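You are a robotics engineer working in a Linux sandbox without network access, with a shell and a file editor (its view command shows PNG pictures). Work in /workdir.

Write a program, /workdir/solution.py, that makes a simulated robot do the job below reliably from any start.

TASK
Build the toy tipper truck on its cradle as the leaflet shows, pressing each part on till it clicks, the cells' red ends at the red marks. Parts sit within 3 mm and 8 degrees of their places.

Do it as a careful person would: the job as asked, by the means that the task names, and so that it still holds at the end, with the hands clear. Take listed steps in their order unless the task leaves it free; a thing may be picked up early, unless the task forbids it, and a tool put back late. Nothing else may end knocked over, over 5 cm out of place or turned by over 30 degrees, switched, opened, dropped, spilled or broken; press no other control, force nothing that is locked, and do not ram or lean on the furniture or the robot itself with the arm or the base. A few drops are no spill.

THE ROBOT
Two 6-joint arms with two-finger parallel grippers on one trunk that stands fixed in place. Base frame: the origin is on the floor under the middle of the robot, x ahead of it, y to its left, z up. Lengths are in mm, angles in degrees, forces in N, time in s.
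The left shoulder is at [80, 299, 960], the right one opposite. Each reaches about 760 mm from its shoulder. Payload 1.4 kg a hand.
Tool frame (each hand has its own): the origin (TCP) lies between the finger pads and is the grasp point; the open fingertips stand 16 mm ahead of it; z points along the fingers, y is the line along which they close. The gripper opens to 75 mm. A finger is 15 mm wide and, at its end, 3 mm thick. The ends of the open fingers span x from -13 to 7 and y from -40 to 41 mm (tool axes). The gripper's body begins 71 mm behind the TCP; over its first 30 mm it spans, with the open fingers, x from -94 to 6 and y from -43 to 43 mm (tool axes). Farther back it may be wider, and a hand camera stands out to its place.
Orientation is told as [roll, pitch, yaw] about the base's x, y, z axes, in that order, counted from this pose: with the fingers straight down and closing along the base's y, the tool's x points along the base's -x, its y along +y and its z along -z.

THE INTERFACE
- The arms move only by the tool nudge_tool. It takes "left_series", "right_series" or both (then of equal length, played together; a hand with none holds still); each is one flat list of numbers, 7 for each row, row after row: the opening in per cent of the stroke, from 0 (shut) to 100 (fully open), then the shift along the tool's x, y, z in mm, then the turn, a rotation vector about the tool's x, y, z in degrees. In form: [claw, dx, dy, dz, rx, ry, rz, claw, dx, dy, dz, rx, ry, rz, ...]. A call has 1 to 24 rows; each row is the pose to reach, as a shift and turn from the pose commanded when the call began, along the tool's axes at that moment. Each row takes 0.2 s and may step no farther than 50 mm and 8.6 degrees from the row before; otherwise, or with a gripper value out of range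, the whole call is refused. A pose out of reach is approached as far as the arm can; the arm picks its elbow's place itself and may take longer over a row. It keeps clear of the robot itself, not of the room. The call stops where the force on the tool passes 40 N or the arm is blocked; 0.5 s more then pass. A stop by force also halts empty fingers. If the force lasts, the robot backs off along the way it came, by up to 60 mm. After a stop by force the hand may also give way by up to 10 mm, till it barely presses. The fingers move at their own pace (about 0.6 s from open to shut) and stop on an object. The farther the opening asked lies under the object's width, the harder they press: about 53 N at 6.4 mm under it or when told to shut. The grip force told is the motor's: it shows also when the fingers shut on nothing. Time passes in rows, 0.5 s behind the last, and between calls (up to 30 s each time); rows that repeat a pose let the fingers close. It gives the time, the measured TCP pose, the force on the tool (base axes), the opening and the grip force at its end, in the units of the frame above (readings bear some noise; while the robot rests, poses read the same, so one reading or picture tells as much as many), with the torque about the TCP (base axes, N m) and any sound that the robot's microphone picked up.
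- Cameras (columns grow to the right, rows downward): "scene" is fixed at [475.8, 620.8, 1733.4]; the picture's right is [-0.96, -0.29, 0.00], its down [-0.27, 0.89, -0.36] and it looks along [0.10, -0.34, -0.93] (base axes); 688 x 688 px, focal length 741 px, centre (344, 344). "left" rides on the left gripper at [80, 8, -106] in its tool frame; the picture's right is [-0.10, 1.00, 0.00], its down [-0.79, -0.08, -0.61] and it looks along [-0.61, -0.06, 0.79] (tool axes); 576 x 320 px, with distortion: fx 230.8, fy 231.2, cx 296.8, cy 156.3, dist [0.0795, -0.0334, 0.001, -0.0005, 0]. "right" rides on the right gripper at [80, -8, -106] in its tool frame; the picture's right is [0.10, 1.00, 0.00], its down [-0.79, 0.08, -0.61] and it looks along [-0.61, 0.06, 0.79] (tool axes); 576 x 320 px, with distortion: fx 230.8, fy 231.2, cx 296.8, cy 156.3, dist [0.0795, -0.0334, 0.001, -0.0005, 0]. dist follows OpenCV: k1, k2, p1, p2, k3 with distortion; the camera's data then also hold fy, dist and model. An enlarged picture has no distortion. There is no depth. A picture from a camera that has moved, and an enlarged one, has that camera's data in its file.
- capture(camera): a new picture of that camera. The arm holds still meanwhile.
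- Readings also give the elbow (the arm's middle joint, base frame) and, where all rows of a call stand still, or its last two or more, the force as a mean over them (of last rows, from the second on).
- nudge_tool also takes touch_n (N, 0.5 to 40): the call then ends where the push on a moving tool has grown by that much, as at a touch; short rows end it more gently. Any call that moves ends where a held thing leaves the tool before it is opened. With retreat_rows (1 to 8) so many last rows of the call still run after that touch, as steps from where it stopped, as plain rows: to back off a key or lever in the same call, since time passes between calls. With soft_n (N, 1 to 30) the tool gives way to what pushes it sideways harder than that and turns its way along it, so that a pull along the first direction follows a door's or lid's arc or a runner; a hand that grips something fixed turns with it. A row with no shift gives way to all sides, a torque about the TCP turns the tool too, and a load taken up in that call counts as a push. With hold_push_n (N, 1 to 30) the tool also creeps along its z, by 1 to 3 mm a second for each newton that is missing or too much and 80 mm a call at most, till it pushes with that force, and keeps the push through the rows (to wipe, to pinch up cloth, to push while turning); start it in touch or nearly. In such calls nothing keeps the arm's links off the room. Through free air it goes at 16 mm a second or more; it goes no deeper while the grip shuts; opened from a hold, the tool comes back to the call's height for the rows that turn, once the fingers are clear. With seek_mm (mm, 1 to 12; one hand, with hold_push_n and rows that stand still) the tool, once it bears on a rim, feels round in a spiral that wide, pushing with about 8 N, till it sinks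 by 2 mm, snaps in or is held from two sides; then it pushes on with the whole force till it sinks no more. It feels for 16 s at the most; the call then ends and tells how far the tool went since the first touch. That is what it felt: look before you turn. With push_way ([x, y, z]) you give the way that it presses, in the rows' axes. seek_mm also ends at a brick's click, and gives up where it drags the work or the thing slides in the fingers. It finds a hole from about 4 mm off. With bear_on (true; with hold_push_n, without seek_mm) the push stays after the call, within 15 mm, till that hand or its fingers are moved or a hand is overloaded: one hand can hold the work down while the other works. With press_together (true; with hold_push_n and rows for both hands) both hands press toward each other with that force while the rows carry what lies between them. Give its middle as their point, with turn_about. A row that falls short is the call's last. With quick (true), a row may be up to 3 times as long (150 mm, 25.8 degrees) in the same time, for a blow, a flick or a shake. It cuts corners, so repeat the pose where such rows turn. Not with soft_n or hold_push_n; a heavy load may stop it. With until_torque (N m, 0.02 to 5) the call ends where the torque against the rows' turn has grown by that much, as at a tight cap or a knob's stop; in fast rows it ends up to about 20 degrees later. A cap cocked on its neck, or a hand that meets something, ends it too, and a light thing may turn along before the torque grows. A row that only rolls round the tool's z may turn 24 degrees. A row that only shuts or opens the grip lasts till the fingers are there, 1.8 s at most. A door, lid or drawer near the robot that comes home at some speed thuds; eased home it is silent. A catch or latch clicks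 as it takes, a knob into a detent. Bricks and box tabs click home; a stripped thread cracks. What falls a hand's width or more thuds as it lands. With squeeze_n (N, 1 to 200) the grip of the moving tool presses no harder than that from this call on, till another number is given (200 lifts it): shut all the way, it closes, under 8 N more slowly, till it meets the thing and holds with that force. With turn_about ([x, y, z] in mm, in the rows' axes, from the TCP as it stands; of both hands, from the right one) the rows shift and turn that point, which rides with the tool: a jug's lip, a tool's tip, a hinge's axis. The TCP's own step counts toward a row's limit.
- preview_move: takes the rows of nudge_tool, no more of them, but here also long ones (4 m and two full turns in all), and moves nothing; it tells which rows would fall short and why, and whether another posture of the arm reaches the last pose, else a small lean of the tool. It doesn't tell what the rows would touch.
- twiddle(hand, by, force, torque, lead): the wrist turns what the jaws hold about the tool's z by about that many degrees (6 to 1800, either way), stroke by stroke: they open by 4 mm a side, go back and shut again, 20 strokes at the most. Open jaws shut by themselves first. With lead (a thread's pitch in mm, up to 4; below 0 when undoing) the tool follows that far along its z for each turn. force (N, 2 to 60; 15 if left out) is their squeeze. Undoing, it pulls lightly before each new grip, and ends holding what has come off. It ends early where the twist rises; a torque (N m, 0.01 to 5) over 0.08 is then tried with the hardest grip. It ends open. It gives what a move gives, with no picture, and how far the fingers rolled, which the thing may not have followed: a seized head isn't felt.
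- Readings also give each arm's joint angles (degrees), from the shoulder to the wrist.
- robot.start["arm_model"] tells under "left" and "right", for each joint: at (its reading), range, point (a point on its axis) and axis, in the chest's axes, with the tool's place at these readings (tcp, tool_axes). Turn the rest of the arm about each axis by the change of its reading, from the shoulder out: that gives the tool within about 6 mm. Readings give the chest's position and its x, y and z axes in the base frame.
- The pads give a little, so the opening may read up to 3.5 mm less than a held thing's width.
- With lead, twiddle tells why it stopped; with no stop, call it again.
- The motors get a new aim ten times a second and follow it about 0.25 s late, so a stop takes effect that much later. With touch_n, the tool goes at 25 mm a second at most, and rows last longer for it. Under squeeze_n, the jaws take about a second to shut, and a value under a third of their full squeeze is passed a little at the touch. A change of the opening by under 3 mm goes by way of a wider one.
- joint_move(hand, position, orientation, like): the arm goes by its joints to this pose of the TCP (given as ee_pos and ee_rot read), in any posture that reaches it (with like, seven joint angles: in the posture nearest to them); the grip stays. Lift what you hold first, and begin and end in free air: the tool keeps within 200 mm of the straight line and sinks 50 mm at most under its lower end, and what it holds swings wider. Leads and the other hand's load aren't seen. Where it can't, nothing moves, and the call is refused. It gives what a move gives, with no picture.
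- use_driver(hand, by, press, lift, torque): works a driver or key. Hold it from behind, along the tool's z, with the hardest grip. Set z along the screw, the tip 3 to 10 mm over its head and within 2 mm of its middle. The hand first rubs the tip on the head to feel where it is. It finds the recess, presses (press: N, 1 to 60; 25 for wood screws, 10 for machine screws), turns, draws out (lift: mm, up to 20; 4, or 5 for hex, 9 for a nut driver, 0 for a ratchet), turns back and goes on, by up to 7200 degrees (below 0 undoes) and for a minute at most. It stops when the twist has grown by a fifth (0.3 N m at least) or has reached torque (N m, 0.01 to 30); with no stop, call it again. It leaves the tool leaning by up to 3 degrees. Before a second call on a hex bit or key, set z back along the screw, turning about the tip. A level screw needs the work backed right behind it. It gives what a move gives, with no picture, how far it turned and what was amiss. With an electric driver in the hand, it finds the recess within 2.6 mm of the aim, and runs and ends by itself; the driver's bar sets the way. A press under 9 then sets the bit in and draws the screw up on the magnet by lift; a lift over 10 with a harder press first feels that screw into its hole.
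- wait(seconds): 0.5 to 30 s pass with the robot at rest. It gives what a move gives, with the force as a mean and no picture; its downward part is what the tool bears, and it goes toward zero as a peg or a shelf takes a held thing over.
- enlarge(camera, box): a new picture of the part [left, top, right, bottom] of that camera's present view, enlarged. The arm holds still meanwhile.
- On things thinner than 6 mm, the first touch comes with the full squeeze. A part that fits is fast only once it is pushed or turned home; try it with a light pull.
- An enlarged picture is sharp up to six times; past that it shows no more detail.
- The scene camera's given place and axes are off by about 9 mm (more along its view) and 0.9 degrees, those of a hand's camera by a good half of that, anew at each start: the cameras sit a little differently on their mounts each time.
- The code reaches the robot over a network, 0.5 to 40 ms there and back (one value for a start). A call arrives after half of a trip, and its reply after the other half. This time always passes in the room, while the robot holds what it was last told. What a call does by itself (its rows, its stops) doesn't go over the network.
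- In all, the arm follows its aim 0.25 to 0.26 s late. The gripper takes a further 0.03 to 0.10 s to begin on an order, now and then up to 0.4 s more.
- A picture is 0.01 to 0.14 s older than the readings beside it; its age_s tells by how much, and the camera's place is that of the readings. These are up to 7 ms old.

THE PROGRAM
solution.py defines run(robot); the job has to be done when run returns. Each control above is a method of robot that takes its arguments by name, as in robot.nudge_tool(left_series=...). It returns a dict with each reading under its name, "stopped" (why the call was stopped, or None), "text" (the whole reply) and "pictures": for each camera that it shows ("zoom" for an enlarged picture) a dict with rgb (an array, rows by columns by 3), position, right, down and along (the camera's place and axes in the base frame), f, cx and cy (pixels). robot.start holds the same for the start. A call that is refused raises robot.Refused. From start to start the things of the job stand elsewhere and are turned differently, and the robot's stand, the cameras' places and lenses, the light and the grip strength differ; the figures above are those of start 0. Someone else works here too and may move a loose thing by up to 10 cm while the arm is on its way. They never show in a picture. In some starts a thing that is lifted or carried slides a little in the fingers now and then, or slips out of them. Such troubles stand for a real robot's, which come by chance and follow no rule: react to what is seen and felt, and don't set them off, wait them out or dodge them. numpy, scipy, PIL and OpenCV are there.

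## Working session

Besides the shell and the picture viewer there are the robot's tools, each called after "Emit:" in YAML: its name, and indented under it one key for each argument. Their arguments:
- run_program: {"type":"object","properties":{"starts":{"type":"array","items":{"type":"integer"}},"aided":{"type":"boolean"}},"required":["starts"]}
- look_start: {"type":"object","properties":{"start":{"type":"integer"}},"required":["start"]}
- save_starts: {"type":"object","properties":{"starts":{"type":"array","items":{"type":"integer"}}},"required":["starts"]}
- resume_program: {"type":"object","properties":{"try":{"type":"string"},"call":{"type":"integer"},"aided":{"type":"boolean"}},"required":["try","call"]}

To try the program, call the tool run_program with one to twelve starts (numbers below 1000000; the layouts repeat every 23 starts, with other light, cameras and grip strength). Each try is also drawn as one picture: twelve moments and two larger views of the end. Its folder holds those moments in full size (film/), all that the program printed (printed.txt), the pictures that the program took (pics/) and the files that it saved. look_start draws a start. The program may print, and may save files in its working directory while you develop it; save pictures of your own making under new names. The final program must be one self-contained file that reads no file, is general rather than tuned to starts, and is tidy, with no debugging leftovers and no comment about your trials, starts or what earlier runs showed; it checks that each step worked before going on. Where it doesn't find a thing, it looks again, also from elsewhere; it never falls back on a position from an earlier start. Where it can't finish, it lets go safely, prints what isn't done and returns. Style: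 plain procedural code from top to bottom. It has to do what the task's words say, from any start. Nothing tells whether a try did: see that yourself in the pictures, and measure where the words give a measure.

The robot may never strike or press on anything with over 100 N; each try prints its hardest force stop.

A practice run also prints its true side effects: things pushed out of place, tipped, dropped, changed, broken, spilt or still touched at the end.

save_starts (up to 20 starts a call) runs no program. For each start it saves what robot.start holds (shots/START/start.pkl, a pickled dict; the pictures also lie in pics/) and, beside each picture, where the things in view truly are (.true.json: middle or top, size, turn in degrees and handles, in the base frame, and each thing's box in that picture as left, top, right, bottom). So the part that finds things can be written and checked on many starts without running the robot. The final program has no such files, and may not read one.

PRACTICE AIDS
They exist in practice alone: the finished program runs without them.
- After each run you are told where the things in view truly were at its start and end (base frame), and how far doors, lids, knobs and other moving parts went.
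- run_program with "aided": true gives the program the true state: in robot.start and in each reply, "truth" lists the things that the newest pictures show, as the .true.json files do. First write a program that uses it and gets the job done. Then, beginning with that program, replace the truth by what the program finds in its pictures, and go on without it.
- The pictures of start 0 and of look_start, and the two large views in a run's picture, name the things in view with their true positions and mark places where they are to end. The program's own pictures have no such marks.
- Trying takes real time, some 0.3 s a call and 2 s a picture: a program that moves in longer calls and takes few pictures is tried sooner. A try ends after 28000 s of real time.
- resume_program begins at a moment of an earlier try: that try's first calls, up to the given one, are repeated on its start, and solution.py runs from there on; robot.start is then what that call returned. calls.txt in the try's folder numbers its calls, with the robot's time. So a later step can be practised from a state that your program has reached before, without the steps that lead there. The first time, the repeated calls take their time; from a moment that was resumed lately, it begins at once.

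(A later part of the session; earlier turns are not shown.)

```bash
cd /workdir; cat src/0_head.py src/4_arm.py
```

```text
"""Builds the toy tipper truck on its cradle with the left arm.

Lengths are in mm and angles in degrees. Places are told in the cradle's frame: the origin lies on the
table under the cradle's middle, x points to the truck's front, y to the leaflet and z up.
"""
import re
from contextlib import suppress
from itertools import product
from types import SimpleNamespace

import cv2
import numpy as np
from scipy.spatial import ConvexHull, cKDTree
from scipy.spatial.transform import Rotation

# ---------------------------------------------------------------- poses (4 x 4 matrices)


def shift(x=0.0, y=0.0, z=0.0):
    pose = np.eye(4)
    pose[:3, 3] = x, y, z
    return pose


def turn(x=0.0, y=0.0, z=0.0):
    pose = np.eye(4)
    pose[:3, :3] = Rotation.from_euler("xyz", [x, y, z], degrees=True).as_matrix()
    return pose


def from_axes(origin, *axes):
    pose = shift(*origin)
    pose[:3, :3] = Rotation.from_matrix(np.transpose(axes)).as_matrix()
    return pose


def from_six(six):
    """Pose from a shift and a rotation vector."""
    pose = shift(*six[:3])
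    pose[:3, :3] = cv2.Rodrigues(np.radians(np.array(six[3:], float)))[0]
    return pose


def to_six(pose):
    return np.concatenate([pose[..., :3, 3], Rotation.from_matrix(pose[..., :3, :3]).as_rotvec(degrees=True)], -1)


def inv(pose):
    return np.linalg.inv(pose)


def apply(pose, points):
    places = pose[:3, 3] if pose.ndim == 2 else pose[:, None, :3, 3]
    return np.asarray(points, float) @ np.swapaxes(pose[..., :3, :3], -1, -2) + places


def gap(goal, pose):
    """The shift and the turn that take a pose to a goal, along the axes that both are told in."""
    return np.concatenate([(goal - pose)[..., :3, 3], to_six(goal @ inv(pose))[..., 3:]], -1)


def heading(pose):
    return np.degrees(np.arctan2(pose[1, 0], pose[0, 0]))


def wrap(angle, period=360):
    return (angle + period / 2) % period - period / 2


def length(vector):
    return np.linalg.norm(vector, axis=-1)


# ---------------------------------------------------------------- the arm

JOINTS = [0, 1, 3, 4, 5, 6]
STIFFNESS = np.array([80, 80, 80, 10, 10, 10])  # N m for each radian
SLIDING = np.array([0.2, 0.95, 0.7, 0.55, 0.33, 0.3])  # how far friction holds a moving joint behind its command
STICKING = np.array([0.3, 1.2, 1.25, 0.9, 0.5, 0.45])  # and a resting one
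STROKE = 75
DOWN = np.array([0.0, 0, -1])


class Trouble(Exception):
    """A step went otherwise than it should."""


def make_arm(start, side):
    model = start["arm_model"][side]
    chest = np.subtract(start[side + "_ee_pos"], model["tcp"])
    points, axes = np.array(model["point"])[JOINTS] + chest, np.array(model["axis"])[JOINTS]
    axes /= length(axes)[:, None]
    twists = np.zeros((6, 4, 4))
    twists[:, :3, :3], twists[:, :3, 3] = np.cross(np.eye(3), axes[:, None]), np.cross(points, axes)
    return SimpleNamespace(points=points, axes=axes, twists=twists, at=np.array(model["at"])[JOINTS],
                           limits=np.array(model["range"])[JOINTS].T,
                           tool=from_axes(model["tcp"] + chest, *model["tool_axes"]))


def forward(arm, joints):
    """Tool poses in the base frame for joint angles, and how the tool shifts and turns with each joint."""
    angles = np.radians(joints - arm.at)[..., None, None]
    links = np.eye(4) + np.sin(angles) * arm.twists + (1 - np.cos(angles)) * (arm.twists @ arm.twists)
    for k in range(1, 6):
        links[..., k, :, :] = links[..., k - 1, :, :] @ links[..., k, :, :]
    poses = links[..., 5, :, :] @ arm.tool
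    axes, points = ((links[..., :3, :3] @ v[..., None])[..., 0] for v in (arm.axes, arm.points))
    levers = poses[..., None, :3, 3] - points - links[..., :3, 3]
    return poses, np.swapaxes(np.concatenate([np.radians(np.cross(axes, levers)), axes], -1), -1, -2)


def solve(arm, goals, joints):
    """Joint angles for tool poses in the base frame, and how far they keep from the joints' ends."""
    weights = np.array([1, 1, 1, 3, 3, 3])
    joints = np.broadcast_to(joints, goals.shape[:-2] + (6,))
    for _ in range(22):
        poses, rates = forward(arm, joints)
        miss, rates = gap(goals, poses) * weights, rates * weights[:, None]
        if length(miss).max() < 0.01:
            break
        across = np.swapaxes(rates, -1, -2)
        step = np.linalg.solve(across @ rates + 0.02 * np.eye(6), across @ miss[..., None])[..., 0]
        joints = joints + step * np.minimum(1, 30 / abs(step).max(-1, keepdims=True).clip(1e-9))
        joints[..., 2], joints[..., 5] = joints[..., 2].clip(18), wrap(joints[..., 5])
    room = np.minimum(joints - arm.limits[0] - [0, 0, 20, 0, 8, 0], arm.limits[1] - [0, 0, 0, 0, 8, 0] - joints)
    return joints, np.where(length(miss) < 0.1, room.min(-1), -99)


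def tool_pose(job, joints=None, errors=None):
    """Where the tool truly is. errors: of the six joint readings, of the base's pose and of the tool's."""
    errors = job.errors if errors is None else errors
    read = forward(job.arm, (job.joints if joints is None else joints) + errors[:6])[0]
    return from_six(errors[6:12]) @ job.base @ read @ from_six(errors[12:])


def reach(job, goals, near=None):
    """The joint readings at which the tool truly has these poses, and the room left in the joints."""
    goals = inv(from_six(job.errors[6:12]) @ job.base) @ goals @ inv(from_six(job.errors[12:]))
    if near is None:
        near = np.tile([0.0, 40, 70, 40, 90, 0], goals.shape[:-2] + (1,))
        outward = goals[..., :3, 3] - 150 * goals[..., :3, 2] - job.arm.points[0]
        near[..., 0] = -np.degrees(np.arctan2(outward[..., 1], outward[..., 0]))
    joints, room = solve(job.arm, goals, near)
    return joints - job.errors[:6], room


def joints_for(job, goal, near=None):
    joints, room = reach(job, goal, near)
    if room < -3.5:
        raise Trouble("the hand can't reach there")
    return joints


def take_readings(job, reply):
    read = shift(*reply["left_ee_pos"]) @ turn(*reply["left_ee_rot"]) @ turn(y=180)
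    joints = np.array(reply["left_joint angles"])[JOINTS]
    job.joints = solve(job.arm, read, joints)[0] if abs(joints[2] - 14) > 8 else joints
    job.width, job.reply = reply["left_width"], reply
    job.force = job.base[:3, :3] @ reply.get("left_mean force", reply["left_wrist_force"])


def send(job, commands, touching=False, **options):
    """Play joint commands as rows, with more rows put in where the steps are long."""
    rows = []
    for last, command in zip([job.command] + list(commands), commands):
        step = to_six(inv(forward(job.arm, last)[0]) @ forward(job.arm, command)[0])
        count = int(max(length(step[:3]) / 35, length(step[3:]) / 6.5, abs(command - last).max() / 6)) + 1
        rows += list(np.linspace(last, command, count + 1)[1:].clip(job.arm.limits[0] + 1, job.arm.limits[1] - 1))
    for first in range(0, len(rows), 20):
        part = np.array(rows[first:first + 20])
        steps = to_six(inv(forward(job.arm, job.command)[0]) @ forward(job.arm, part)[0])
        series = np.c_[np.full(len(part), np.clip(100 * job.opening / STROKE, 0, 100)), steps]
        take_readings(job, job.robot.nudge_tool(left_series=series.ravel().tolist(), **options))
        job.command = part[-1]
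        check_reply(job, touching)


def listen(job, reply):
    """Keep track of whether the part in work has clicked home, and of whether it came off again."""
    for sound in re.findall(r"\b(snap|pop)\b", reply["text"]):
        job.clicked = sound == "snap"


def check_reply(job, touching=False):
    """A lost part is trouble, and so is a stop, unless the hand was meant to touch something."""
    listen(job, job.reply)
    if job.reply["stopped"]:
        job.command = job.joints
    if job.held and ("left the tool" in str(job.reply["stopped"]) or job.width < job.held_width / 3):
        thing, job.held = job.held, None
        thing.pose, thing.lost = tool_pose(job) @ job.in_hand, True
        raise Trouble(f"the {thing.name} left the fingers")
    if job.reply["stopped"] and not touching:
        raise Trouble(job.reply["stopped"])


def jump(job, joints):
    """Go to joint angles through free air. Afterwards the commanded pose is known exactly."""
    pose = forward(job.arm, joints)[0] @ turn(y=180)
    angles = Rotation.from_matrix(pose[:3, :3]).as_euler("xyz", degrees=True)
    try:
        take_readings(job, job.robot.joint_move(hand="left", position=pose[:3, 3].tolist(), orientation=angles.tolist(),
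                                                like=np.insert(joints, 2, 0).tolist()))
    except job.robot.Refused:
        return send(job, [joints])
    job.command = joints
    check_reply(job)


def leads(job, path):
    """How far the commands must run ahead of a path for the joints to follow it in spite of friction."""
    lead, result = (job.command - job.joints).clip(-STICKING, STICKING), []
    turned = job.joints
    for joints in path:
        moving = abs(joints - turned) > 0.04
        lead = np.where(moving, np.sign(joints - turned) * SLIDING, lead)
        turned = np.where(moving, joints, turned)
        result.append(lead)
    return np.array(result)


def follow(job, path, **options):
    send(job, path + leads(job, path), **options)


def line(job, start, goal, near, step):
    """Joint angles along the straight way from one tool pose to another, as far as it lies within reach."""
    way = to_six(inv(start) @ goal)
    count = int(max(length(way[:3]), 4 * length(way[3:])) / step) + 1
    joints, room = reach(job, np.array([start @ from_six(way * (k + 1) / count) for k in range(count)]), near)
    if room[-1] < -3.5:
        raise Trouble("the hand can't reach there")
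    return joints[room >= -3.5]


def glide(job, goal):
    follow(job, line(job, tool_pose(job), goal, job.joints, 10))


def settle(job, goal, way, across, along):
    """Come to a pose along a way, anew and with a corrected lead till it is met that well across and along it.
    Joints that would stick take a run-up first. Gives the lead of the commands over the joints."""
    path = line(job, shift(*-way * [12, 12, 26]) @ goal, goal, job.joints, 7)
    motion = path[-1] - path[0]
    sense = np.where(abs(motion) > 0.1, np.sign(motion), 1)
    run_up = path[0] - sense * (2.4 * STICKING - abs(motion)).clip(0)
    lead = 0.8 * SLIDING * sense
    for gain, leeway in ((0.6, 1), (0.4, 1.2), (0.3, 1.4), (0.3, 1.8), (0.3, 2.2), (0, 1)):
        send(job, np.vstack([path[0], run_up, run_up, path[0], path]) + lead)
        miss = gap(goal, tool_pose(job))[:3]
        if length(np.cross(miss, way)) < across * leeway and abs(miss @ way) < along * leeway:
            break
        lead = lead + gain * (path[-1] - job.joints).clip(-STICKING, STICKING)
    return lead


def jaws(job, opening, **options):
    job.opening = opening
    send(job, [job.command], **options)


def push_lead(job, joints, force):
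    """How far the commands must run ahead of the soft joints for the tool to push with a force."""
    rates = np.degrees(forward(job.arm, joints)[1][:3]) / 1000
    return np.degrees(rates.T @ job.base[:3, :3].T @ force / STIFFNESS)
```

```bash
cd /workdir; cat src/1_shapes.py src/2_parts.py
```

```text
# ---------------------------------------------------------------- shapes: lists of convex solids


def box(x0, x1, y0, y1, z0, z1, bevel=0.0):
    cuts = bevel * (1 - np.eye(3)) if bevel else np.zeros((1, 3))
    return np.array([(x, y, z) for a, b, c in cuts for x in (x0 + a, x1 - a)
                     for y in (y0 + b, y1 - b) for z in (z0 + c, z1 - c)], float)


def prism(axis, a0, a1, outline):
    """An outline in the two other coordinates, drawn out along an axis."""
    return np.array([np.insert(np.array(p, float), axis, a) for a in (a0, a1) for p in outline])


def round_bar(axis, centre, *rings):
    """A solid of revolution; each ring is (place along the axis, radius)."""
    angles = np.arange(20) * np.pi / 10
    circle = np.c_[np.cos(angles), np.sin(angles)] * 1.008
    return np.vstack([np.insert(centre + r * circle, axis, a, 1) for a, r in rings])


def mirrored(*solids, by=(1, -1, 1)):
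    return list(solids) + [s * by for s in solids]


def shape(solids):
    """Edges with the normals of their two faces, and the bounding planes of each solid."""
    ends, normals, planes, first = [], [], [], 0
    for points in solids:
        hull = ConvexHull(points)
        for face, neighbours in enumerate(hull.neighbors):
            for corner, other in enumerate(neighbours):
                pair = hull.equations[[face, other], :3]
                if face < other and pair[0] @ pair[1] < 0.9999:
                    ends.append(np.delete(hull.simplices[face], corner) + first)
                    normals.append(pair)
        planes.append(np.unique(hull.equations.round(4), axis=0))
        first += len(points)
    return SimpleNamespace(solids=solids, corners=np.vstack(solids), ends=np.array(ends),
                           normals=np.array(normals), planes=planes)


def skin(solids, spacing):
    """Points about that far apart on the surfaces of solids."""
    points = []
    for solid in solids:
        for corners in solid[ConvexHull(solid).simplices]:
            steps = int(1.5 * length(corners - np.roll(corners, 1, 0)).max() / spacing) + 1
            a, b = np.triu_indices(steps + 1)
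            points.append(np.c_[a, b - a, steps - b] @ corners / steps)
    points = np.vstack(list(solids) + points)
    return points[np.unique((points // spacing).astype(int), axis=0, return_index=True)[1]]


def distance(points, form, most):
    """How far points lie outside a shape (below 0: inside), told up to a greatest distance."""
    result = np.full(points.shape[:-1], float(most))
    near = ((points > form.corners.min(0) - most) & (points < form.corners.max(0) + most)).all(-1)
    points, least = points[near], result[near]
    for solid, planes in zip(form.solids, form.planes):
        outside = length(np.maximum(solid.min(0) - points, points - solid.max(0)).clip(0))
        some = np.flatnonzero(outside <= least.clip(0))
        apart = (points[some] @ planes[:, :3].T + planes[:, 3]).max(1)
        least[some] = np.minimum(least[some], np.where(apart > 0, np.maximum(apart, outside[some]), apart))
    result[near] = least
    return result


def edge_points(form, eye, spacing):
    """Points on the creases and outlines that face the eye, and the directions of their edges."""
    a, b = form.corners[form.ends.T]
    front = np.einsum("eki,ei->ek", form.normals, eye - a) > 0
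    crease = np.einsum("ei,ei->e", form.normals[:, 0], form.normals[:, 1]) < 0.9
    shown = np.flatnonzero((front[:, 0] != front[:, 1]) | (crease & front[:, 0]))
    span = length(np.cross(b - a, eye - a)) / length(eye - (a + b) / 2) ** 2
    count = np.minimum(span[shown] / spacing + shown * 0.618 % 1, 200).astype(int)
    edges = np.repeat(shown, count)
    order = np.arange(len(edges)) - np.repeat(np.cumsum(count) - count, count)
    along = (b - a)[edges]
    return a[edges] + along * ((order + 0.5) / np.repeat(count, count))[:, None], along / length(along)[:, None]


def hidden(points, eye, form):
    """Which points a shape hides from the eye, all in the shape's frame."""
    result = np.zeros(len(points), bool)
    rays = eye - points
    for solid, planes in zip(form.solids, form.planes):
        middle = solid.mean(0)
        near = length(np.cross(rays, middle - points)) < length(solid - middle).max() * length(rays)
        near = np.flatnonzero(near & ~result)
        depth = points[near] @ planes[:, :3].T + planes[:, 3] + 0.08
        rate = rays[near] @ planes[:, :3].T
        cross = -depth / np.where(abs(rate) < 1e-9, 1e-9, rate)
        enter = np.where(rate <= -1e-9, cross, 0).max(1, initial=0)
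        leave = np.where(rate > -1e-9, cross, 1).min(1, initial=1)
        result[near] = enter < leave
    return result


# ---------------------------------------------------------------- the things of the job


def cradle_solids():
    end_lip = prism(1, -20, 20, [(90.6, 40), (90.6, 43.6), (92.5, 45.8), (97.4, 45.8), (97.4, 40)])
    side_lip = prism(0, -30.1, 30.1, [(28.1, 39.2), (28.1, 44.2), (29.6, 46.9), (33.2, 46.9), (33.2, 39.2)])
    block = box(-97.4, 97.4, -26, 26, -2, 40, 1)
    block[:, 2] = block[:, 2].clip(0)
    return ([block] + mirrored(end_lip, box(97.4, 119, -11.9, 11.9, 0, 2.8), by=(-1, 1, 1))
            + mirrored(side_lip, box(-30.1, 30.1, 25, 33.2, 0, 39.2)))


def bay_solids():
    """One half of the battery bay: an end wall with its red mark and contacts, a plus sign and ribs."""
    ribs = [prism(0, 15, 21.1, [(10.6 + s * 4.3, 3), (10.6 + s * 4.3, 9.8), (10.6 + s * 9.4, 15), (10.6 + s * 9.4, 3)])
            for s in (1, -1)]
    return [box(26, 29, -19.7, 19.7, 3, 20.8), box(25.9, 29.1, -17.6, -3.6, 20.8, 21.4),
            box(6, 13, -11.3, -9.9, 8.9, 9.1), box(8.8, 10.2, -14.1, -7.1, 8.9, 9.1)
            ] + mirrored(box(25.7, 26, 6.5, 14.7, 11.8, 20.1), *ribs)


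def chassis_solids():
    def wall(x0, x1, notch0, notch1):
        return prism(1, 24, 27, [(x0, 3), (x0, 18 - 4 * notch0), (x0 + 2.5 * notch0, 18),
                                 (x1 - 2.5 * notch1, 18), (x1, 18 - 4 * notch1), (x1, 3)])

    def post(x, y, top):
        return [round_bar(2, (x, y), (3, 3.65), (top, 3.65)),
                round_bar(2, (x, y), (top, 2.2), (top + 4.8, 2.2), (top + 6, 1))]

    def guide(x0, x1, y):
        return prism(0, x0, x1, [(y, 3), (y, 8), (y + 2, 11), (y + 2.5, 11), (y + 2.5, 3)])

    solids = [box(-90, 90, -26.8, 26.8, 0, 3), box(90, 96.1, -29, 29, 7, 16, 1)]
    solids += mirrored(box(87, 90, -24, 24, 3, 18), by=(-1, 1, 1))
    solids += mirrored(wall(-90, -64, 0, 1), wall(-60, -44, 1, 0), wall(42, 58, 0, 1), wall(62, 90, 1, 0),
                       box(-44, 42, 24, 27, 3, 11.8), box(-64, -60, 24, 27, 3, 8.2), box(58, 62, 24, 27, 3, 8.2),
                       guide(52, 57, 15.5), guide(63, 68, 15.5), guide(-74.3, -67, 13.7), guide(-57.2, -52, 13.7),
                       box(-11, 31.8, 6.9, 14.3, 3, 8.9), *post(-23, 19, 28))
    solids += post(-82, 0, 28) + post(46, 0, 18) + post(80, 0, 18)
    return solids + [solid + [10.5, 0, 0] for solid in mirrored(*bay_solids(), by=(-1, -1, 1))]


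def axle_solids():
    return [box(-7.9, 7.9, -15, 15, 0, 14, 1.2), round_bar(1, (0, 7), (-38.6, 1.45), (38.6, 1.45))]


def gearbox_solids():
    motor = round_bar(0, (0, 13.5), (10, 9.2), (35, 9.2))
    motor[:, 2] = motor[:, 2].clip(6.6, 20.4)
    return [box(-13, 10, -13, 13, 0, 23.2, 1.2), box(10, 24.2, -10.8, 10.8, 0, 2.8), motor,
            round_bar(1, (0, 7), (-13.3, 4.1), (13.3, 4.1)), round_bar(1, (0, 7), (-38.6, 1.45), (38.6, 1.45))]


def cell_solids():
    return [round_bar(0, (0, 0), (x0, r), (x1, r)) for x0, x1, r in ((-25, 12, 6.96), (12, 23.4, 6.96), (23.4, 25, 2.45))]


def cover_solids():
    tongue = prism(0, -25, 25, [(21.2, 17.4), (21.2, 0), (21.7, 0), (23.5, 3), (23.5, 17.4)])
    return [box(-29, 29, -27, 27, 17.4, 19.7)] + mirrored(box(-29, 29, 23.5, 27, 4.8, 17.4), tongue)


def wheel_solids():
    """The hole is in the face toward +y; the other face shows a rim and a hub."""
    return [round_bar(1, (0, 0), (-y0, r), (y1, r))
            for y0, y1, r in ((7.87, 7.87, 21.8), (7.97, 7.97, 12.92), (8.1, 0, 11), (8.2, 0, 4.3), (0, 8.1, 2.7))]


def cab_solids():
    body = prism(1, -26, 26, [(-24, 6.1), (-24, 49.9), (15.2, 49.9), (23, 25.8), (23, 6.1)])
    window = prism(1, 26, 26.2, [(-17, 29.1), (-17, 44.9), (12, 44.9), (17, 29.1)])
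    windscreen = prism(1, -22, 22, [(22, 28.8), (16.5, 45.8), (16.7, 45.8), (22.2, 28.8)])
    peg = round_bar(2, (-5, 0), (49.9, 2.4), (54.8, 2.4), (55.8, 1.4))
    return [body, peg, windscreen, box(23, 23.3, -11, 11, 9.8, 21.8)] + mirrored(window, box(-24, 23, 23.5, 26, 0, 6.1))


def bed_solids():
    side = prism(1, 25.9, 29, [(-61, 9.4), (-61, 26), (43, 41.8), (61, 41.8), (61, 9.4)])
    return [box(-61, 61, -29, 29, 6.6, 9.4), box(58.1, 61, -25.9, 25.9, 9.4, 41.8),
            box(-61, -58.1, -25.9, 25.9, 9.4, 26)] + mirrored(side)


def beacon_solids():
    """The thin disc stands for the hole underneath."""
    return [round_bar(2, (0, 0), (0.1, 8), (11.8, 8), (15.8, 6.5)), round_bar(2, (0, 0), (0, 2.7), (1, 2.7))]


def finger_solids(width):
    tip = [(6.5, -0.1, 16), (6.5, 2.9, 16), (-6.5, -0.1, 14.5), (-6.5, 2.4, 14.5)]
    knee = [(6.9, 0.8, -11.3), (6.9, 7.45, -11.3), (-29.1, 0.8, -11.3), (-29.1, 3.8, -11.3)]
    root = [(7, 3.15, -49.2), (7, 23.25, -49.2), (-62.3, 3.15, -49.2), (-62.3, 6.2, -49.2)]
    return mirrored(*(np.array(ring) + [0, width / 2, 0] for ring in (tip + knee, knee + root)))


def carriage_solids(width):
    return mirrored(box(-65, 7.5, width / 2 + 2, width / 2 + 27, -70, -49))


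def kind(solids, spots, rest=0.0, period=360):
    """spots: coloured points, the first one over the origin. rest: the origin's height as the thing
    lies ready. period: the turn about z after which it looks the same."""
    form = shape(solids)
    low, high = form.corners.min(0), form.corners.max(0)
    return SimpleNamespace(form=form, skin=skin(solids, 5), spots=spots, rest=rest, period=period,
                           low=low, high=high, middle=(low + high) / 2)


def patch(colour, xs, ys, *zs):
    return [(colour, (x, y, z)) for x in xs for y in ys for z in zs]


KINDS = dict(
    cradle=kind(cradle_solids(), patch("cream", (0, -85, 85), (0, -18, 18), 40), period=180),
    chassis=kind(chassis_solids(), patch("dark", (0, -78, -45, 70), (0, -16, 16), 10)
                 + patch("light", (93,), (-22, -8, 8, 22), 16)),
    axle=kind(axle_solids(), patch("light", (0, -4, 4), (0, -10, 10), 14), period=180),
    gearbox=kind(gearbox_solids(), patch("dark", (0, -7), (0, -7, 7), 23) + patch("light", (16, 22), (-2, 2), 20)),
    cell=kind(cell_solids(), patch("green", (0, -10, -18), (0,), 4) + patch("red", (17, 20), (0,), 4), rest=12.5),
    cover=kind(cover_solids(), patch("white", (0, -23, 23), (0, -21, 21), 20), period=180),
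    wheel=kind(wheel_solids(), patch("black", (0,), (0, -3, 3), 21) + patch("black", (-14, 14), (-3, 3), 16)
               + patch("yellow", (-6, 6), (-8, 8), -3, 3), rest=27.5),
    cab=kind(cab_solids(), patch("yellow", (0, -18, 10), (0, -20, 20), 50) + patch("dark", (20,), (-12, 0, 12), 38)
             + patch("yellow", (-24,), (-12, 0, 12), 38)),
    bed=kind(bed_solids(), patch("red", (0, -50, 50), (0, -20, 20), 22)),
    beacon=kind(beacon_solids(), patch("orange", (0, -4, 4), (0, -4, 4), 12), period=1),
    holder=kind([box(-48, 48, -32, 32, 0, 5.5)], []),
)
PARTS = ["chassis", "axle", "gearbox"] + 2 * ["cell"] + ["cover"] + 4 * ["wheel"] + ["cab", "bed", "beacon"]

# How things may come to lie when they fall, as turns about x and y, and the axes that the round ones have.
UPRIGHT = (0, 0)
LIES = dict(axle=[(0, 90)], gearbox=[(0, -90), (0, 180)], cover=[(0, 90), (90, 0), (0, 180)],
            wheel=[(90, 0), (-90, 0)], cab=[(0, -90), (0, 99), (90, 0), (-90, 0), (0, 180)],
            bed=[(0, 90), (90, 0), (-90, 0), (0, 171)], beacon=[(0, 90), (0, 180)])
AXES = dict(cell=0, wheel=1, beacon=2)

# Where they can be held however they lie: the axis that the fingers close along, the width and the place.
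HANDLES = dict(chassis=[(1, 54, (0, 0, 8))], axle=[(1, 30, (0, 0, 7))], cell=[(1, 14, (0, 0, 0))],
               gearbox=[(1, 26, (-1, 0, 8)), (1, 26, (-1, 0, 15))],
               wheel=[(0, 44, (0, y, 0)) for y in (0, -5, 5, -9, 9)] + [(1, 16, (0, 0, 12))],
               cover=[(1, 54, (0, 0, 11)), (0, 58, (0, 0, 17))], cab=[(1, 52, (-2, 0, 28)), (0, 47, (0, 0, 18))],
               bed=[(1, 58, (20, 0, 20)), (0, 3, (59.5, 0, 36))], beacon=[(1, 16, (0, 0, 7))])

# Ranges of hue, saturation and value, in pictures that are balanced to give the cradle its own colour.
CRADLE_COLOUR = np.array([220, 215, 160])
COLOURS = dict(cream=(25, 95, 0.1, 0.6, 0.4, 1), yellow=(32, 62, 0.45, 1, 0.25, 1), orange=(8, 38, 0.5, 1, 0.35, 1),
               red=(-25, 14, 0.4, 1, 0.2, 1), green=(95, 175, 0.25, 1, 0.12, 1), white=(-60, 300, 0, 0.25, 0.55, 1),
               light=(-60, 300, 0, 0.26, 0.48, 1), dark=(-60, 300, 0, 0.15, 0, 0.45), black=(-60, 300, 0, 0.2, 0, 0.28))


def lying(name, lie):
    """The pose of a thing that lies in this way on the table, with its middle over the origin."""
    pose = turn(*lie) @ shift(*-KINDS[name].middle)
    return shift(z=-apply(pose, KINDS[name].form.corners)[:, 2].min()) @ pose


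def lie_of(thing):
    return max([UPRIGHT] + LIES.get(thing.name, []), key=lambda lie: turn(*lie)[2, :3] @ thing.pose[2, :3])


def better_lies(name, lie):
    """The ways to lie that are nearer to upright than this one, the nearest first."""
    return [other for other in [UPRIGHT] + LIES.get(name, []) if turn(*other)[2, 2] > turn(*lie)[2, 2] + 0.5]


def fallen(name):
    """A kind with spots that tell it however it lies: some that show its colours, and some that show a change."""
    result = SimpleNamespace(**vars(KINDS[name]))
    some = result.middle + 0.8 * (np.random.default_rng(0).permutation(result.skin)[:40] - result.middle)
    colours = " ".join(sorted({colour for colour, _ in result.spots}))
    result.spots = [(colours, spot) for spot in [result.middle, *some]]
    if name == "cell":
        result.spots = 5 * KINDS[name].spots
    if name == "wheel":
        result.spots = [(colour, spot) for colour, radius in (("black", 18), ("yellow", 8))
                        for spot in round_bar(1, (0, 0), (-7, radius), (7, radius))[::2]]
    result.spots = result.spots + [("change", spot) for spot in some]
    return result


def on_end(name, pose):
    """Whether it is a round thing whose axis stands upright."""
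    return name in AXES and abs(pose[2, AXES[name]]) > 0.97


def spun(name, angle):
    """A turn about a round thing's own axis."""
    return from_six(angle * np.eye(6)[3 + AXES.get(name, 0)])


def freedom(name, shifts, turns):
    """A spread along and about a thing's own axes; a round one's spin can't be seen."""
    return [shifts] * 3 + [turns * (axis != AXES.get(name)) for axis in range(3)]
```

```bash
cd /workdir; cat src/3_see.py src/5_look.py
```

```text
# ---------------------------------------------------------------- fitting shapes to pictures

BINS = 12


def find_edges(rgb):
    """Sub-pixel edge points of a picture, the angles of their normals and their strengths."""
    image = cv2.GaussianBlur(rgb.astype(np.float32), (0, 0), 1.0)
    gx, gy = (cv2.Sobel(image, -1, dx, 1 - dx) / 8 for dx in (1, 0))
    xx, xy, yy = (cv2.GaussianBlur(m.mean(2), (0, 0), 0.6) for m in (gx * gx, gx * gy, gy * gy))
    angle = np.arctan2(2 * xy, xx - yy) / 2
    strength = np.sqrt(np.hypot(xx - yy, 2 * xy))
    floor = np.maximum(2.2 * np.percentile(strength, 40), 0.5 + 0.007 * image.mean(2))
    rows, cols = np.indices(strength.shape, np.float32)
    nx, ny = np.cos(angle), np.sin(angle)
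    ahead, behind = (cv2.remap(strength, cols + s * nx, rows + s * ny, cv2.INTER_LINEAR) for s in (1, -1))
    ridge = (strength > floor) & (strength > ahead) & (strength >= behind)
    ridge[:2] = ridge[-2:] = ridge[:, :2] = ridge[:, -2:] = False
    off = (ahead - behind)[ridge] / (2 * (2 * strength - ahead - behind)[ridge])
    places = np.c_[cols[ridge] + off * nx[ridge], rows[ridge] + off * ny[ridge]] + 0.5
    return places, angle[ridge], (strength / floor)[ridge]


def edge_keys(pixels, angles):
    return np.c_[pixels, 4 * np.cos(2 * angles), 4 * np.sin(2 * angles)]


def set_edges(view, places, angles, strengths):
    view.places, view.angles, view.strengths = places, angles, strengths
    view.tree = cKDTree(edge_keys(places, angles))


def make_view(picture, balance=1):
    view = SimpleNamespace(rgb=picture["rgb"], size=np.array(picture["rgb"].shape[1::-1]), f=picture["f"],
                           centre=np.array([picture["cx"], picture["cy"]]),
                           pose=from_axes(*(picture[k] for k in ("position", "right", "down", "along"))),
                           balance=balance, blockers=[], maps={})
    set_edges(view, *find_edges(view.rgb))
    return view


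def project(view, points):
    local = apply(inv(view.pose), points)
    return view.centre + view.f * local[..., :2] / np.maximum(local[..., 2:], 1)


def cells_of(view, pixels):
    """Rows and columns of pixels; those outside the picture fall on its rim."""
    return tuple(pixels[..., k].clip(0, view.size[k] - 1).astype(int) for k in (1, 0))


def colour_map(view, colour):
    """Which pixels show a colour, or any of several."""
    if colour not in view.maps:
        balanced = (view.rgb / 255 * view.balance).clip(0, 1).astype(np.float32)
        hsv = cv2.cvtColor(cv2.GaussianBlur(balanced, (0, 0), 0.8), cv2.COLOR_RGB2HSV)
        hsv[..., 0] = (hsv[..., 0] + 60) % 360 - 60
        hsv[..., 1] *= np.minimum(hsv[..., 2] / 0.33, 1)
        mask = np.any([((hsv >= COLOURS[one][::2]) & (hsv <= np.add(COLOURS[one][1::2], 0.001))).all(2)
                       for one in colour.split()], 0)
        mask[[0, -1]] = mask[:, [0, -1]] = False
        view.maps[colour] = mask
    return view.maps[colour]


def shows(view, colour, points):
    return colour_map(view, colour)[cells_of(view, project(view, points))]


def edge_map(view, width):
    """For each direction, how much nearer each pixel is to such an edge than its surroundings are."""
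    if width not in view.maps:
        layers = []
        for k in range(BINS):
            near = abs(wrap(view.angles - k * np.pi / BINS, np.pi)) < 0.27
            layer = 0
            for least in (1, 3):
                free = np.ones(view.rgb.shape[:2], np.uint8)
                free[cells_of(view, view.places[near & (view.strengths > least)])] = 0
                distance = np.minimum(cv2.distanceTransform(free, cv2.DIST_L2, 3), 10 * width)
                layer = layer + np.exp(-0.5 * (distance / width) ** 2) / 2
            layer -= 0.7 * cv2.blur(layer, (int(8 * width) + 9,) * 2)
            layer[[0, -1]] = layer[:, [0, -1]] = 0
            layers.append(layer)
        view.maps[width] = np.array(layers)
    return view.maps[width]


def in_sight(view, points, blockers):
    """The numbers of the points that lie in the picture and behind none of the blockers."""
    pixels = project(view, points)
    keep = np.flatnonzero(((pixels > 3) & (pixels < view.size - 3)).all(1))
    for form, place in blockers:
        keep = keep[~hidden(apply(inv(place), points[keep]), apply(inv(place), view.pose[:3, 3]), form)]
    return keep


def visible_edges(form, pose, view):
    """Points about 4 pixels apart on the edges that a view shows, and their directions (shape's frame)."""
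    points, along = edge_points(form, apply(inv(pose), view.pose[:3, 3]), 4 / view.f)
    keep = in_sight(view, apply(pose, points), view.blockers + [(form, pose)])
    return points[keep], along[keep]


def image_edges(view, points, along):
    """Pixels of edge points and the angles of their edges' normals in the picture."""
    pixels = project(view, points)
    tangent = project(view, points + 0.1 * along) - pixels
    return pixels, np.arctan2(tangent[..., 0], -tangent[..., 1])


def match_edges(view, pixels, angles):
    """For each edge point: its normal, the miss along it to the nearest like edge of the picture, and how
    far off that edge is. An edge of the picture counts only for the nearest of two that run side by side."""
    normals = np.c_[np.cos(angles), np.sin(angles)]
    keys = edge_keys(pixels, angles)
    apart, index = view.tree.query(keys)
    miss = ((view.places[index] - pixels) * normals).sum(1)
    hits = pixels + normals * miss[:, None]
    rivals = cKDTree(keys).query(edge_keys(hits, angles), k=4)[1].clip(0, len(keys) - 1)
    offset = hits[:, None] - pixels[rivals]
    across = abs((offset * normals[rivals]).sum(2))
    beside = (length(offset) ** 2 - across ** 2 < 7) & (abs(np.cos(angles[rivals] - angles[:, None])) > 0.95)
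    taken = (beside & (across + 0.3 < abs(miss)[:, None])).any(1)
    return normals, miss, np.where(taken, 99, apart)


def pixel_rates(view, place, state, points):
    pixels = project(view, apply(place(state), points))
    return np.stack([(project(view, apply(place(state + 0.01 * e), points)) - pixels) / 0.01
                     for e in np.eye(len(state))], -1)


def direction_bins(angles):
    return np.rint(angles * BINS / np.pi).astype(int) % BINS


def search(place, count, sights):
    """The best states of a swarm that narrows down on maps of the pictures' edges."""
    rng, start, seen = np.random.default_rng(0), np.zeros(count), []
    pose = place(start)
    for form, view in sights:
        points, along = visible_edges(form, pose, view)
        some = rng.permutation(len(points))[:350]
        pixels, angles = image_edges(view, apply(pose, points[some]), along[some] @ pose[:3, :3].T)
        seen.append((view, pixels, pixel_rates(view, place, start, points[some]), direction_bins(angles)))
    rates = np.vstack([s[2] for s in seen]).reshape(-1, count)
    if len(rates) < 20:
        return []
    sensitivity = rates.T @ rates / len(rates)
    swarm = rng.normal(size=(3000, count)) * 1.2
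    for width in [w for w in (8, 5, 3) if w ** 2 < np.trace(sensitivity)] + [2, 1.3]:
        score = -1.5 * (swarm ** 2).sum(1)
        for view, pixels, rate, bins in seen:
            moved = pixels + (swarm @ rate.reshape(-1, count).T).reshape(len(swarm), -1, 2)
            score += edge_map(view, width)[(bins, *cells_of(view, moved))].sum(1)
        best = swarm[np.argsort(-score)[:100]]
        spread = np.linalg.cholesky(np.linalg.inv(sensitivity / (0.5 * width) ** 2 + 4 * np.eye(count)))
        swarm = np.vstack([best, np.repeat(best, 12, 0) + rng.normal(size=(1200, count)) @ spread.T])
    chosen = []
    for state in best:
        if all((state - other) @ sensitivity @ (state - other) > 4 for other in chosen):
            chosen.append(state)
    return chosen[:3]


def refine(place, state, sights):
    """Least squares on the distances to the pictures' edges."""
    for widths in ((2.5, 2, 1.5, 1.2), (1.2, 1, 0.8, 0.8, 0.8)):
        seen = [(view, *visible_edges(form, place(state), view)) for form, view in sights]
        for width in widths:
            information, pull, found, pose = np.eye(len(state)), -state, np.zeros(0), place(state)
            for view, points, along in (s for s in seen if len(s[1]) > 4):
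                pixels, angles = image_edges(view, apply(pose, points), along @ pose[:3, :3].T)
                normals, miss, apart = match_edges(view, pixels, angles)
                rates = np.einsum("ni,nik->nk", normals, pixel_rates(view, place, state, points))
                scale = view.f / length(apply(pose, points) - view.pose[:3, 3])
                width_here = width * np.maximum(1, 0.4 * scale)
                fits = (apart < 2 + 2 * width_here) / (1 + (miss / width_here) ** 2) ** 2
                weight = fits / (0.6 + (0.6 * scale) ** 2)
                information += (rates.T * weight) @ rates
                pull = pull + rates.T @ (weight * miss)
                found = np.r_[found, fits * (apart < 2 + width_here)]
            state = state + np.linalg.solve(information, pull)
    return SimpleNamespace(pose=place(state), state=state, information=information, count=len(found),
                           share=(found.sum() - 0.5 * state @ state) / max(len(found), 30))


def fit(sights, pose, spread, pivot=None):
    """Fit one pose to pairs of a shape and a view. spread: how far it may be off along and about the pivot's axes,
    as six figures or as the columns of a matrix. The result's share tells how much of its edges is there."""
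    pivot = pose if pivot is None else pivot
    axes = spread if np.ndim(spread) == 2 else np.diag(spread)[:, np.array(spread) > 0]
    rest = inv(pivot) @ pose

    def place(state):
        return pivot @ from_six(axes @ state) @ rest

    starts = [np.zeros(axes.shape[1])] + search(place, axes.shape[1], sights)
    return max((refine(place, state, sights) for state in starts), key=lambda result: result.share)


def facing_spots(view, sort, pose):
    """The colours and places (in its frame) of those spots of a thing that it doesn't hide from the view."""
    colours, spots = (np.array(column) for column in zip(*sort.spots))
    eye = apply(inv(pose), view.pose[:3, 3])
    facing = ~hidden(spots + 6 * eye / length(eye), eye, sort.form)
    facing[0] |= not facing.any()
    return colours[facing], spots[facing]


def colour_share(view, sort, pose):
    """How many of a thing's coloured spots show, less how much of its main colour lies all round it."""
    colours, spots = facing_spots(view, sort, pose)
    spots = apply(pose, spots)
    shown = [shows(view, colours[k], spots[k]) for k in in_sight(view, spots, view.blockers)]
    outline = cv2.convexHull(project(view, apply(pose, sort.form.corners)).astype(np.float32))[:, 0]
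    outward = outline - outline.mean(0)
    around = outline + outward / length(outward)[:, None] * 5 * view.f / length((pose - view.pose)[:3, 3])
    main_colour = colour_map(view, sort.spots[0][0])
    return np.sum(shown) / max(len(shown), 1) - 0.5 * main_colour[cells_of(view, around)].mean()


def detect(view, sort, candidates, count, least=0.62):
    """The likeliest poses of a sort of thing by colours and edges. candidates: turns, each with places to try."""
    scores, poses = [], []
    for turned, places in (candidate for candidate in candidates if len(candidate[1])):
        spots = zip(*facing_spots(view, sort, shift(*places.mean(0)) @ turned))
        shown = np.mean([shows(view, colour, places + apply(turned, spot)) for colour, spot in spots], 0)
        places, shown = places[shown > least], shown[shown > least]
        if not len(places):
            continue
        eye = apply(inv(shift(*places.mean(0)) @ turned), view.pose[:3, 3])
        points, along = edge_points(sort.form, eye, 1.5 / length(eye))
        some = np.random.default_rng(0).permutation(len(points))[:250]
        some = some[~hidden(points[some], eye, sort.form)][:90]
        pixels, angles = image_edges(view, places[:, None] + apply(turned, points[some]), along[some] @ turned[:3, :3].T)
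        near = edge_map(view, max(2, round(1.8 * view.f / length(eye))))
        score = near[(direction_bins(angles), *cells_of(view, pixels))].mean(1) + 0.7 * shown
        scores += list(np.sort(score)[-60:])
        poses += [shift(*place) @ turned for place in places[np.argsort(score)[-60:]]]
    poses, chosen = np.reshape(poses, (-1, 4, 4))[np.argsort(scores)[::-1]], []
    while len(poses) and len(chosen) < count:
        chosen.append(poses[0])
        apart = length(apply(poses - poses[0], [sort.middle])[:, 0])
        poses = poses[(apart > 14) | (length(gap(poses, poses[0])[:, 3:]) > 50)]
    return chosen


def detect_upright(view, name, places, count):
    """The likeliest poses of a kind of thing that stands upright near any of these places, with their scores."""
    sort = KINDS[name]
    places = places[shows(view, sort.spots[0][0], places + sort.spots[0][1])]
    poses = detect(view, sort, [(turn(z=angle), places) for angle in np.arange(0, sort.period, 7.5)], 5 + 2 * count)
    fits = [fit([(sort.form, view)], pose, (3, 3, 0, 0, 0, 5 * (sort.period > 1))) for pose in poses]
    return best_apart([(f.share + colour_share(view, sort, f.pose), f.pose) for f in fits])[:count]


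def best_apart(results, least=13):
    """Scored poses from the best down, without those that lie at the place of a better one."""
    chosen = []
    for score, pose in sorted(results, key=lambda result: -result[0]):
        if all(length((pose - other)[:2, 3]) >= least for _, other in chosen):
            chosen.append((score, pose))
    return chosen


# ---------------------------------------------------------------- looking

BODY = box(-94, 8, -65, 65, -120, -60)


def joined(things):
    return shape([apply(thing.pose, solid) for thing in things for solid in KINDS[thing.name].form.solids])


def middle_of(thing):
    return apply(thing.pose, KINDS[thing.name].middle)


def truck(job):
    return [thing for thing in job.things if thing.fitted]


def hand_shape(width):
    return shape(finger_solids(width) + carriage_solids(width) + [BODY])


def look(job, points, camera="left"):
    """An enlarged picture that takes in these points, and what hides things in it."""
    lens, tool = job.robot.start["pictures"][camera], tool_pose(job)
    pose, least = (tool @ job.eye, 0.3) if camera == "left" else (job.scene, 0.2)
    size = np.array(lens["rgb"].shape[1::-1])
    local = apply(inv(pose), points)
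    pixels = ([lens["cx"], lens["cy"]] + 1.03 * lens["f"] * local[:, :2] / local[:, 2:].clip(20)).clip(0, size)
    half = size * np.clip(((np.ptp(pixels, axis=0) + 30) / size).max(), least, 1) / 2
    middle = ((pixels.min(0) + pixels.max(0)) / 2).clip(half, size - half)
    frame = np.r_[middle - half, middle + half].round().astype(int).tolist()
    reply = job.robot.enlarge(camera=camera, box=frame)
    listen(job, reply)
    view = make_view(reply["pictures"]["zoom"], job.balance[camera])
    view.pose = pose
    if job.held:
        job.held.pose = tool @ job.in_hand
    view.hand = (hand_shape(job.width), tool)
    return block(job, view, [])


def block(job, view, leave_out):
    """The view with the hand and all things but these as what may hide something."""
    view.blockers = [view.hand] + [(KINDS[thing.name].form, thing.pose) for thing in others(job, *leave_out)]
    return view


def others(job, *things):
    return [thing for thing in job.things if not thing.lost and all(thing is not t for t in things)]


def calibrate_eye(job):
    """Find how the camera sits on the hand from how the fingers show in it."""
    sights = []
    for opening in (STROKE, 45, 22):
        jaws(job, opening)
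        view = look(job, apply(tool_pose(job), box(-10, 10, -opening / 2 - 8, opening / 2 + 8, -25, 22)))
        view.pose, view.blockers = job.eye, []
        sights.append((shape(finger_solids(job.width)), view))
    result = fit(sights, np.eye(4), (7, 5, 7, 0.4, 0.4, 0.4))
    if result.share > 0.3:
        job.eye = inv(result.pose) @ job.eye
    return result.share > 0.3


def first_doubt(job):
    """The covariance of the arm's errors before any look. Those of the joints turn the hand by some degrees,
    but leave the fingertips nearly in place."""
    spread = np.diag([1.2, 2.2, 2.2, 2.8, 2, 3, 15, 15, 18, 0.3, 0.3, 1.2, 2, 2, 2, 0.5, 0.5, 0.5])
    spread[6:9, :6] = -job.base[:3, :3] @ forward(job.arm, job.joints)[1][:3] @ spread[:6, :6]
    return spread @ spread.T


def locate_hand(job, view):
    """Correct the arm's errors by how the cradle and the truck show in a view (a Kalman step).
    Where they don't show well within the expected spread, a wider one is tried."""
    tool = tool_pose(job)
    job.doubt += np.diag(np.r_[np.full(6, 0.1), np.zeros(12)] ** 2)
    rates = np.transpose([gap(tool, tool_pose(job, errors=job.errors + 0.01 * e)) / 0.01 for e in np.eye(18)])
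    spread = np.linalg.cholesky(rates @ job.doubt @ rates.T)
    sights, pivot = [(joined(truck(job)), block(job, view, truck(job)))], shift(*tool[:3, 3])
    result, scale = fit(sights, np.eye(4), spread, pivot), 1
    if result.share < 0.42:
        wider = fit(sights, np.eye(4), 3 * spread, pivot)
        result, scale = (wider, 3) if wider.share > max(result.share + 0.08, 0.3) else (result, 1)
    if result.share < 0.22:
        return False
    gain = job.doubt @ rates.T @ inv(spread).T
    job.errors = job.errors + scale * gain @ result.state
    job.doubt -= gain @ (np.eye(6) - scale ** 2 * inv(result.information)) @ gain.T
    view.pose, view.hand = tool_pose(job) @ job.eye, (view.hand[0], tool_pose(job))
    if job.held:
        job.held.pose[:] = tool_pose(job) @ job.in_hand
    return True


def corners(things, margin=0):
    """The corners of boxes round things."""
    return np.vstack([apply(t.pose, box(*np.c_[KINDS[t.name].low - margin, KINDS[t.name].high + margin].ravel()))
                      for t in things])


def locate_truck(job, view):
    """Correct the arm's errors, and follow the truck through the play that it has in the cradle."""
    if not locate_hand(job, view):
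        raise Trouble("the truck doesn't show as it should")
    parts = truck(job)[1:]
    if parts:
        result = fit([(joined(parts), block(job, view, parts))], np.eye(4), (0.5, 0.5, 0, 0, 0, 0.3), parts[0].pose)
        for part in parts:
            part.pose[:] = result.pose @ part.pose


def locate(job, view, thing, spread, pivot=None):
    return fit([(KINDS[thing.name].form, block(job, view, [thing]))], thing.pose, spread, pivot)


def locate_held(job, view):
    """Find how the held thing lies between the fingers; it may have slid or turned there."""
    pads = tool_pose(job) @ shift(z=8)
    askew = 10 if job.held.name == "beacon" else 1.5
    kept, slid = (locate(job, view, job.held, spread, pads)
                  for spread in ((0.6, 0.4, 0.6, 0.5, 0.8, 0.5), (4, 0.8, 4, askew, 9, askew)))
    result = slid if slid.share > kept.share + 0.08 else kept
    if result.share < 0.22:
        result = locate(job, view, job.held, (8, 1, 8, askew, 20, askew), pads)
    if result.share < 0.22:
        raise Trouble(f"the {job.held.name} doesn't show in the fingers")
    job.held.pose[:] = result.pose
    job.in_hand = inv(tool_pose(job)) @ result.pose


def right_way_round(view, pose):
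    """A wheel's pose, turned round if need be: its hole is darker than the face round it, its hub is lighter."""
    side = np.sign(apply(inv(pose), view.pose[:3, 3])[1])
    rings = (round_bar(1, (0, 0), *((8 * side, r) for r in radii)) for radii in ((0, 0.6, 1.2), (5, 7, 9, 10.5)))
    middle, face = (np.percentile(view.rgb[cells_of(view, project(view, apply(pose, ring)))][:, :2].mean(1), 15)
                    for ring in rings)
    return pose if (middle < 0.95 * face) == (side > 0) else pose @ turn(z=180)
```

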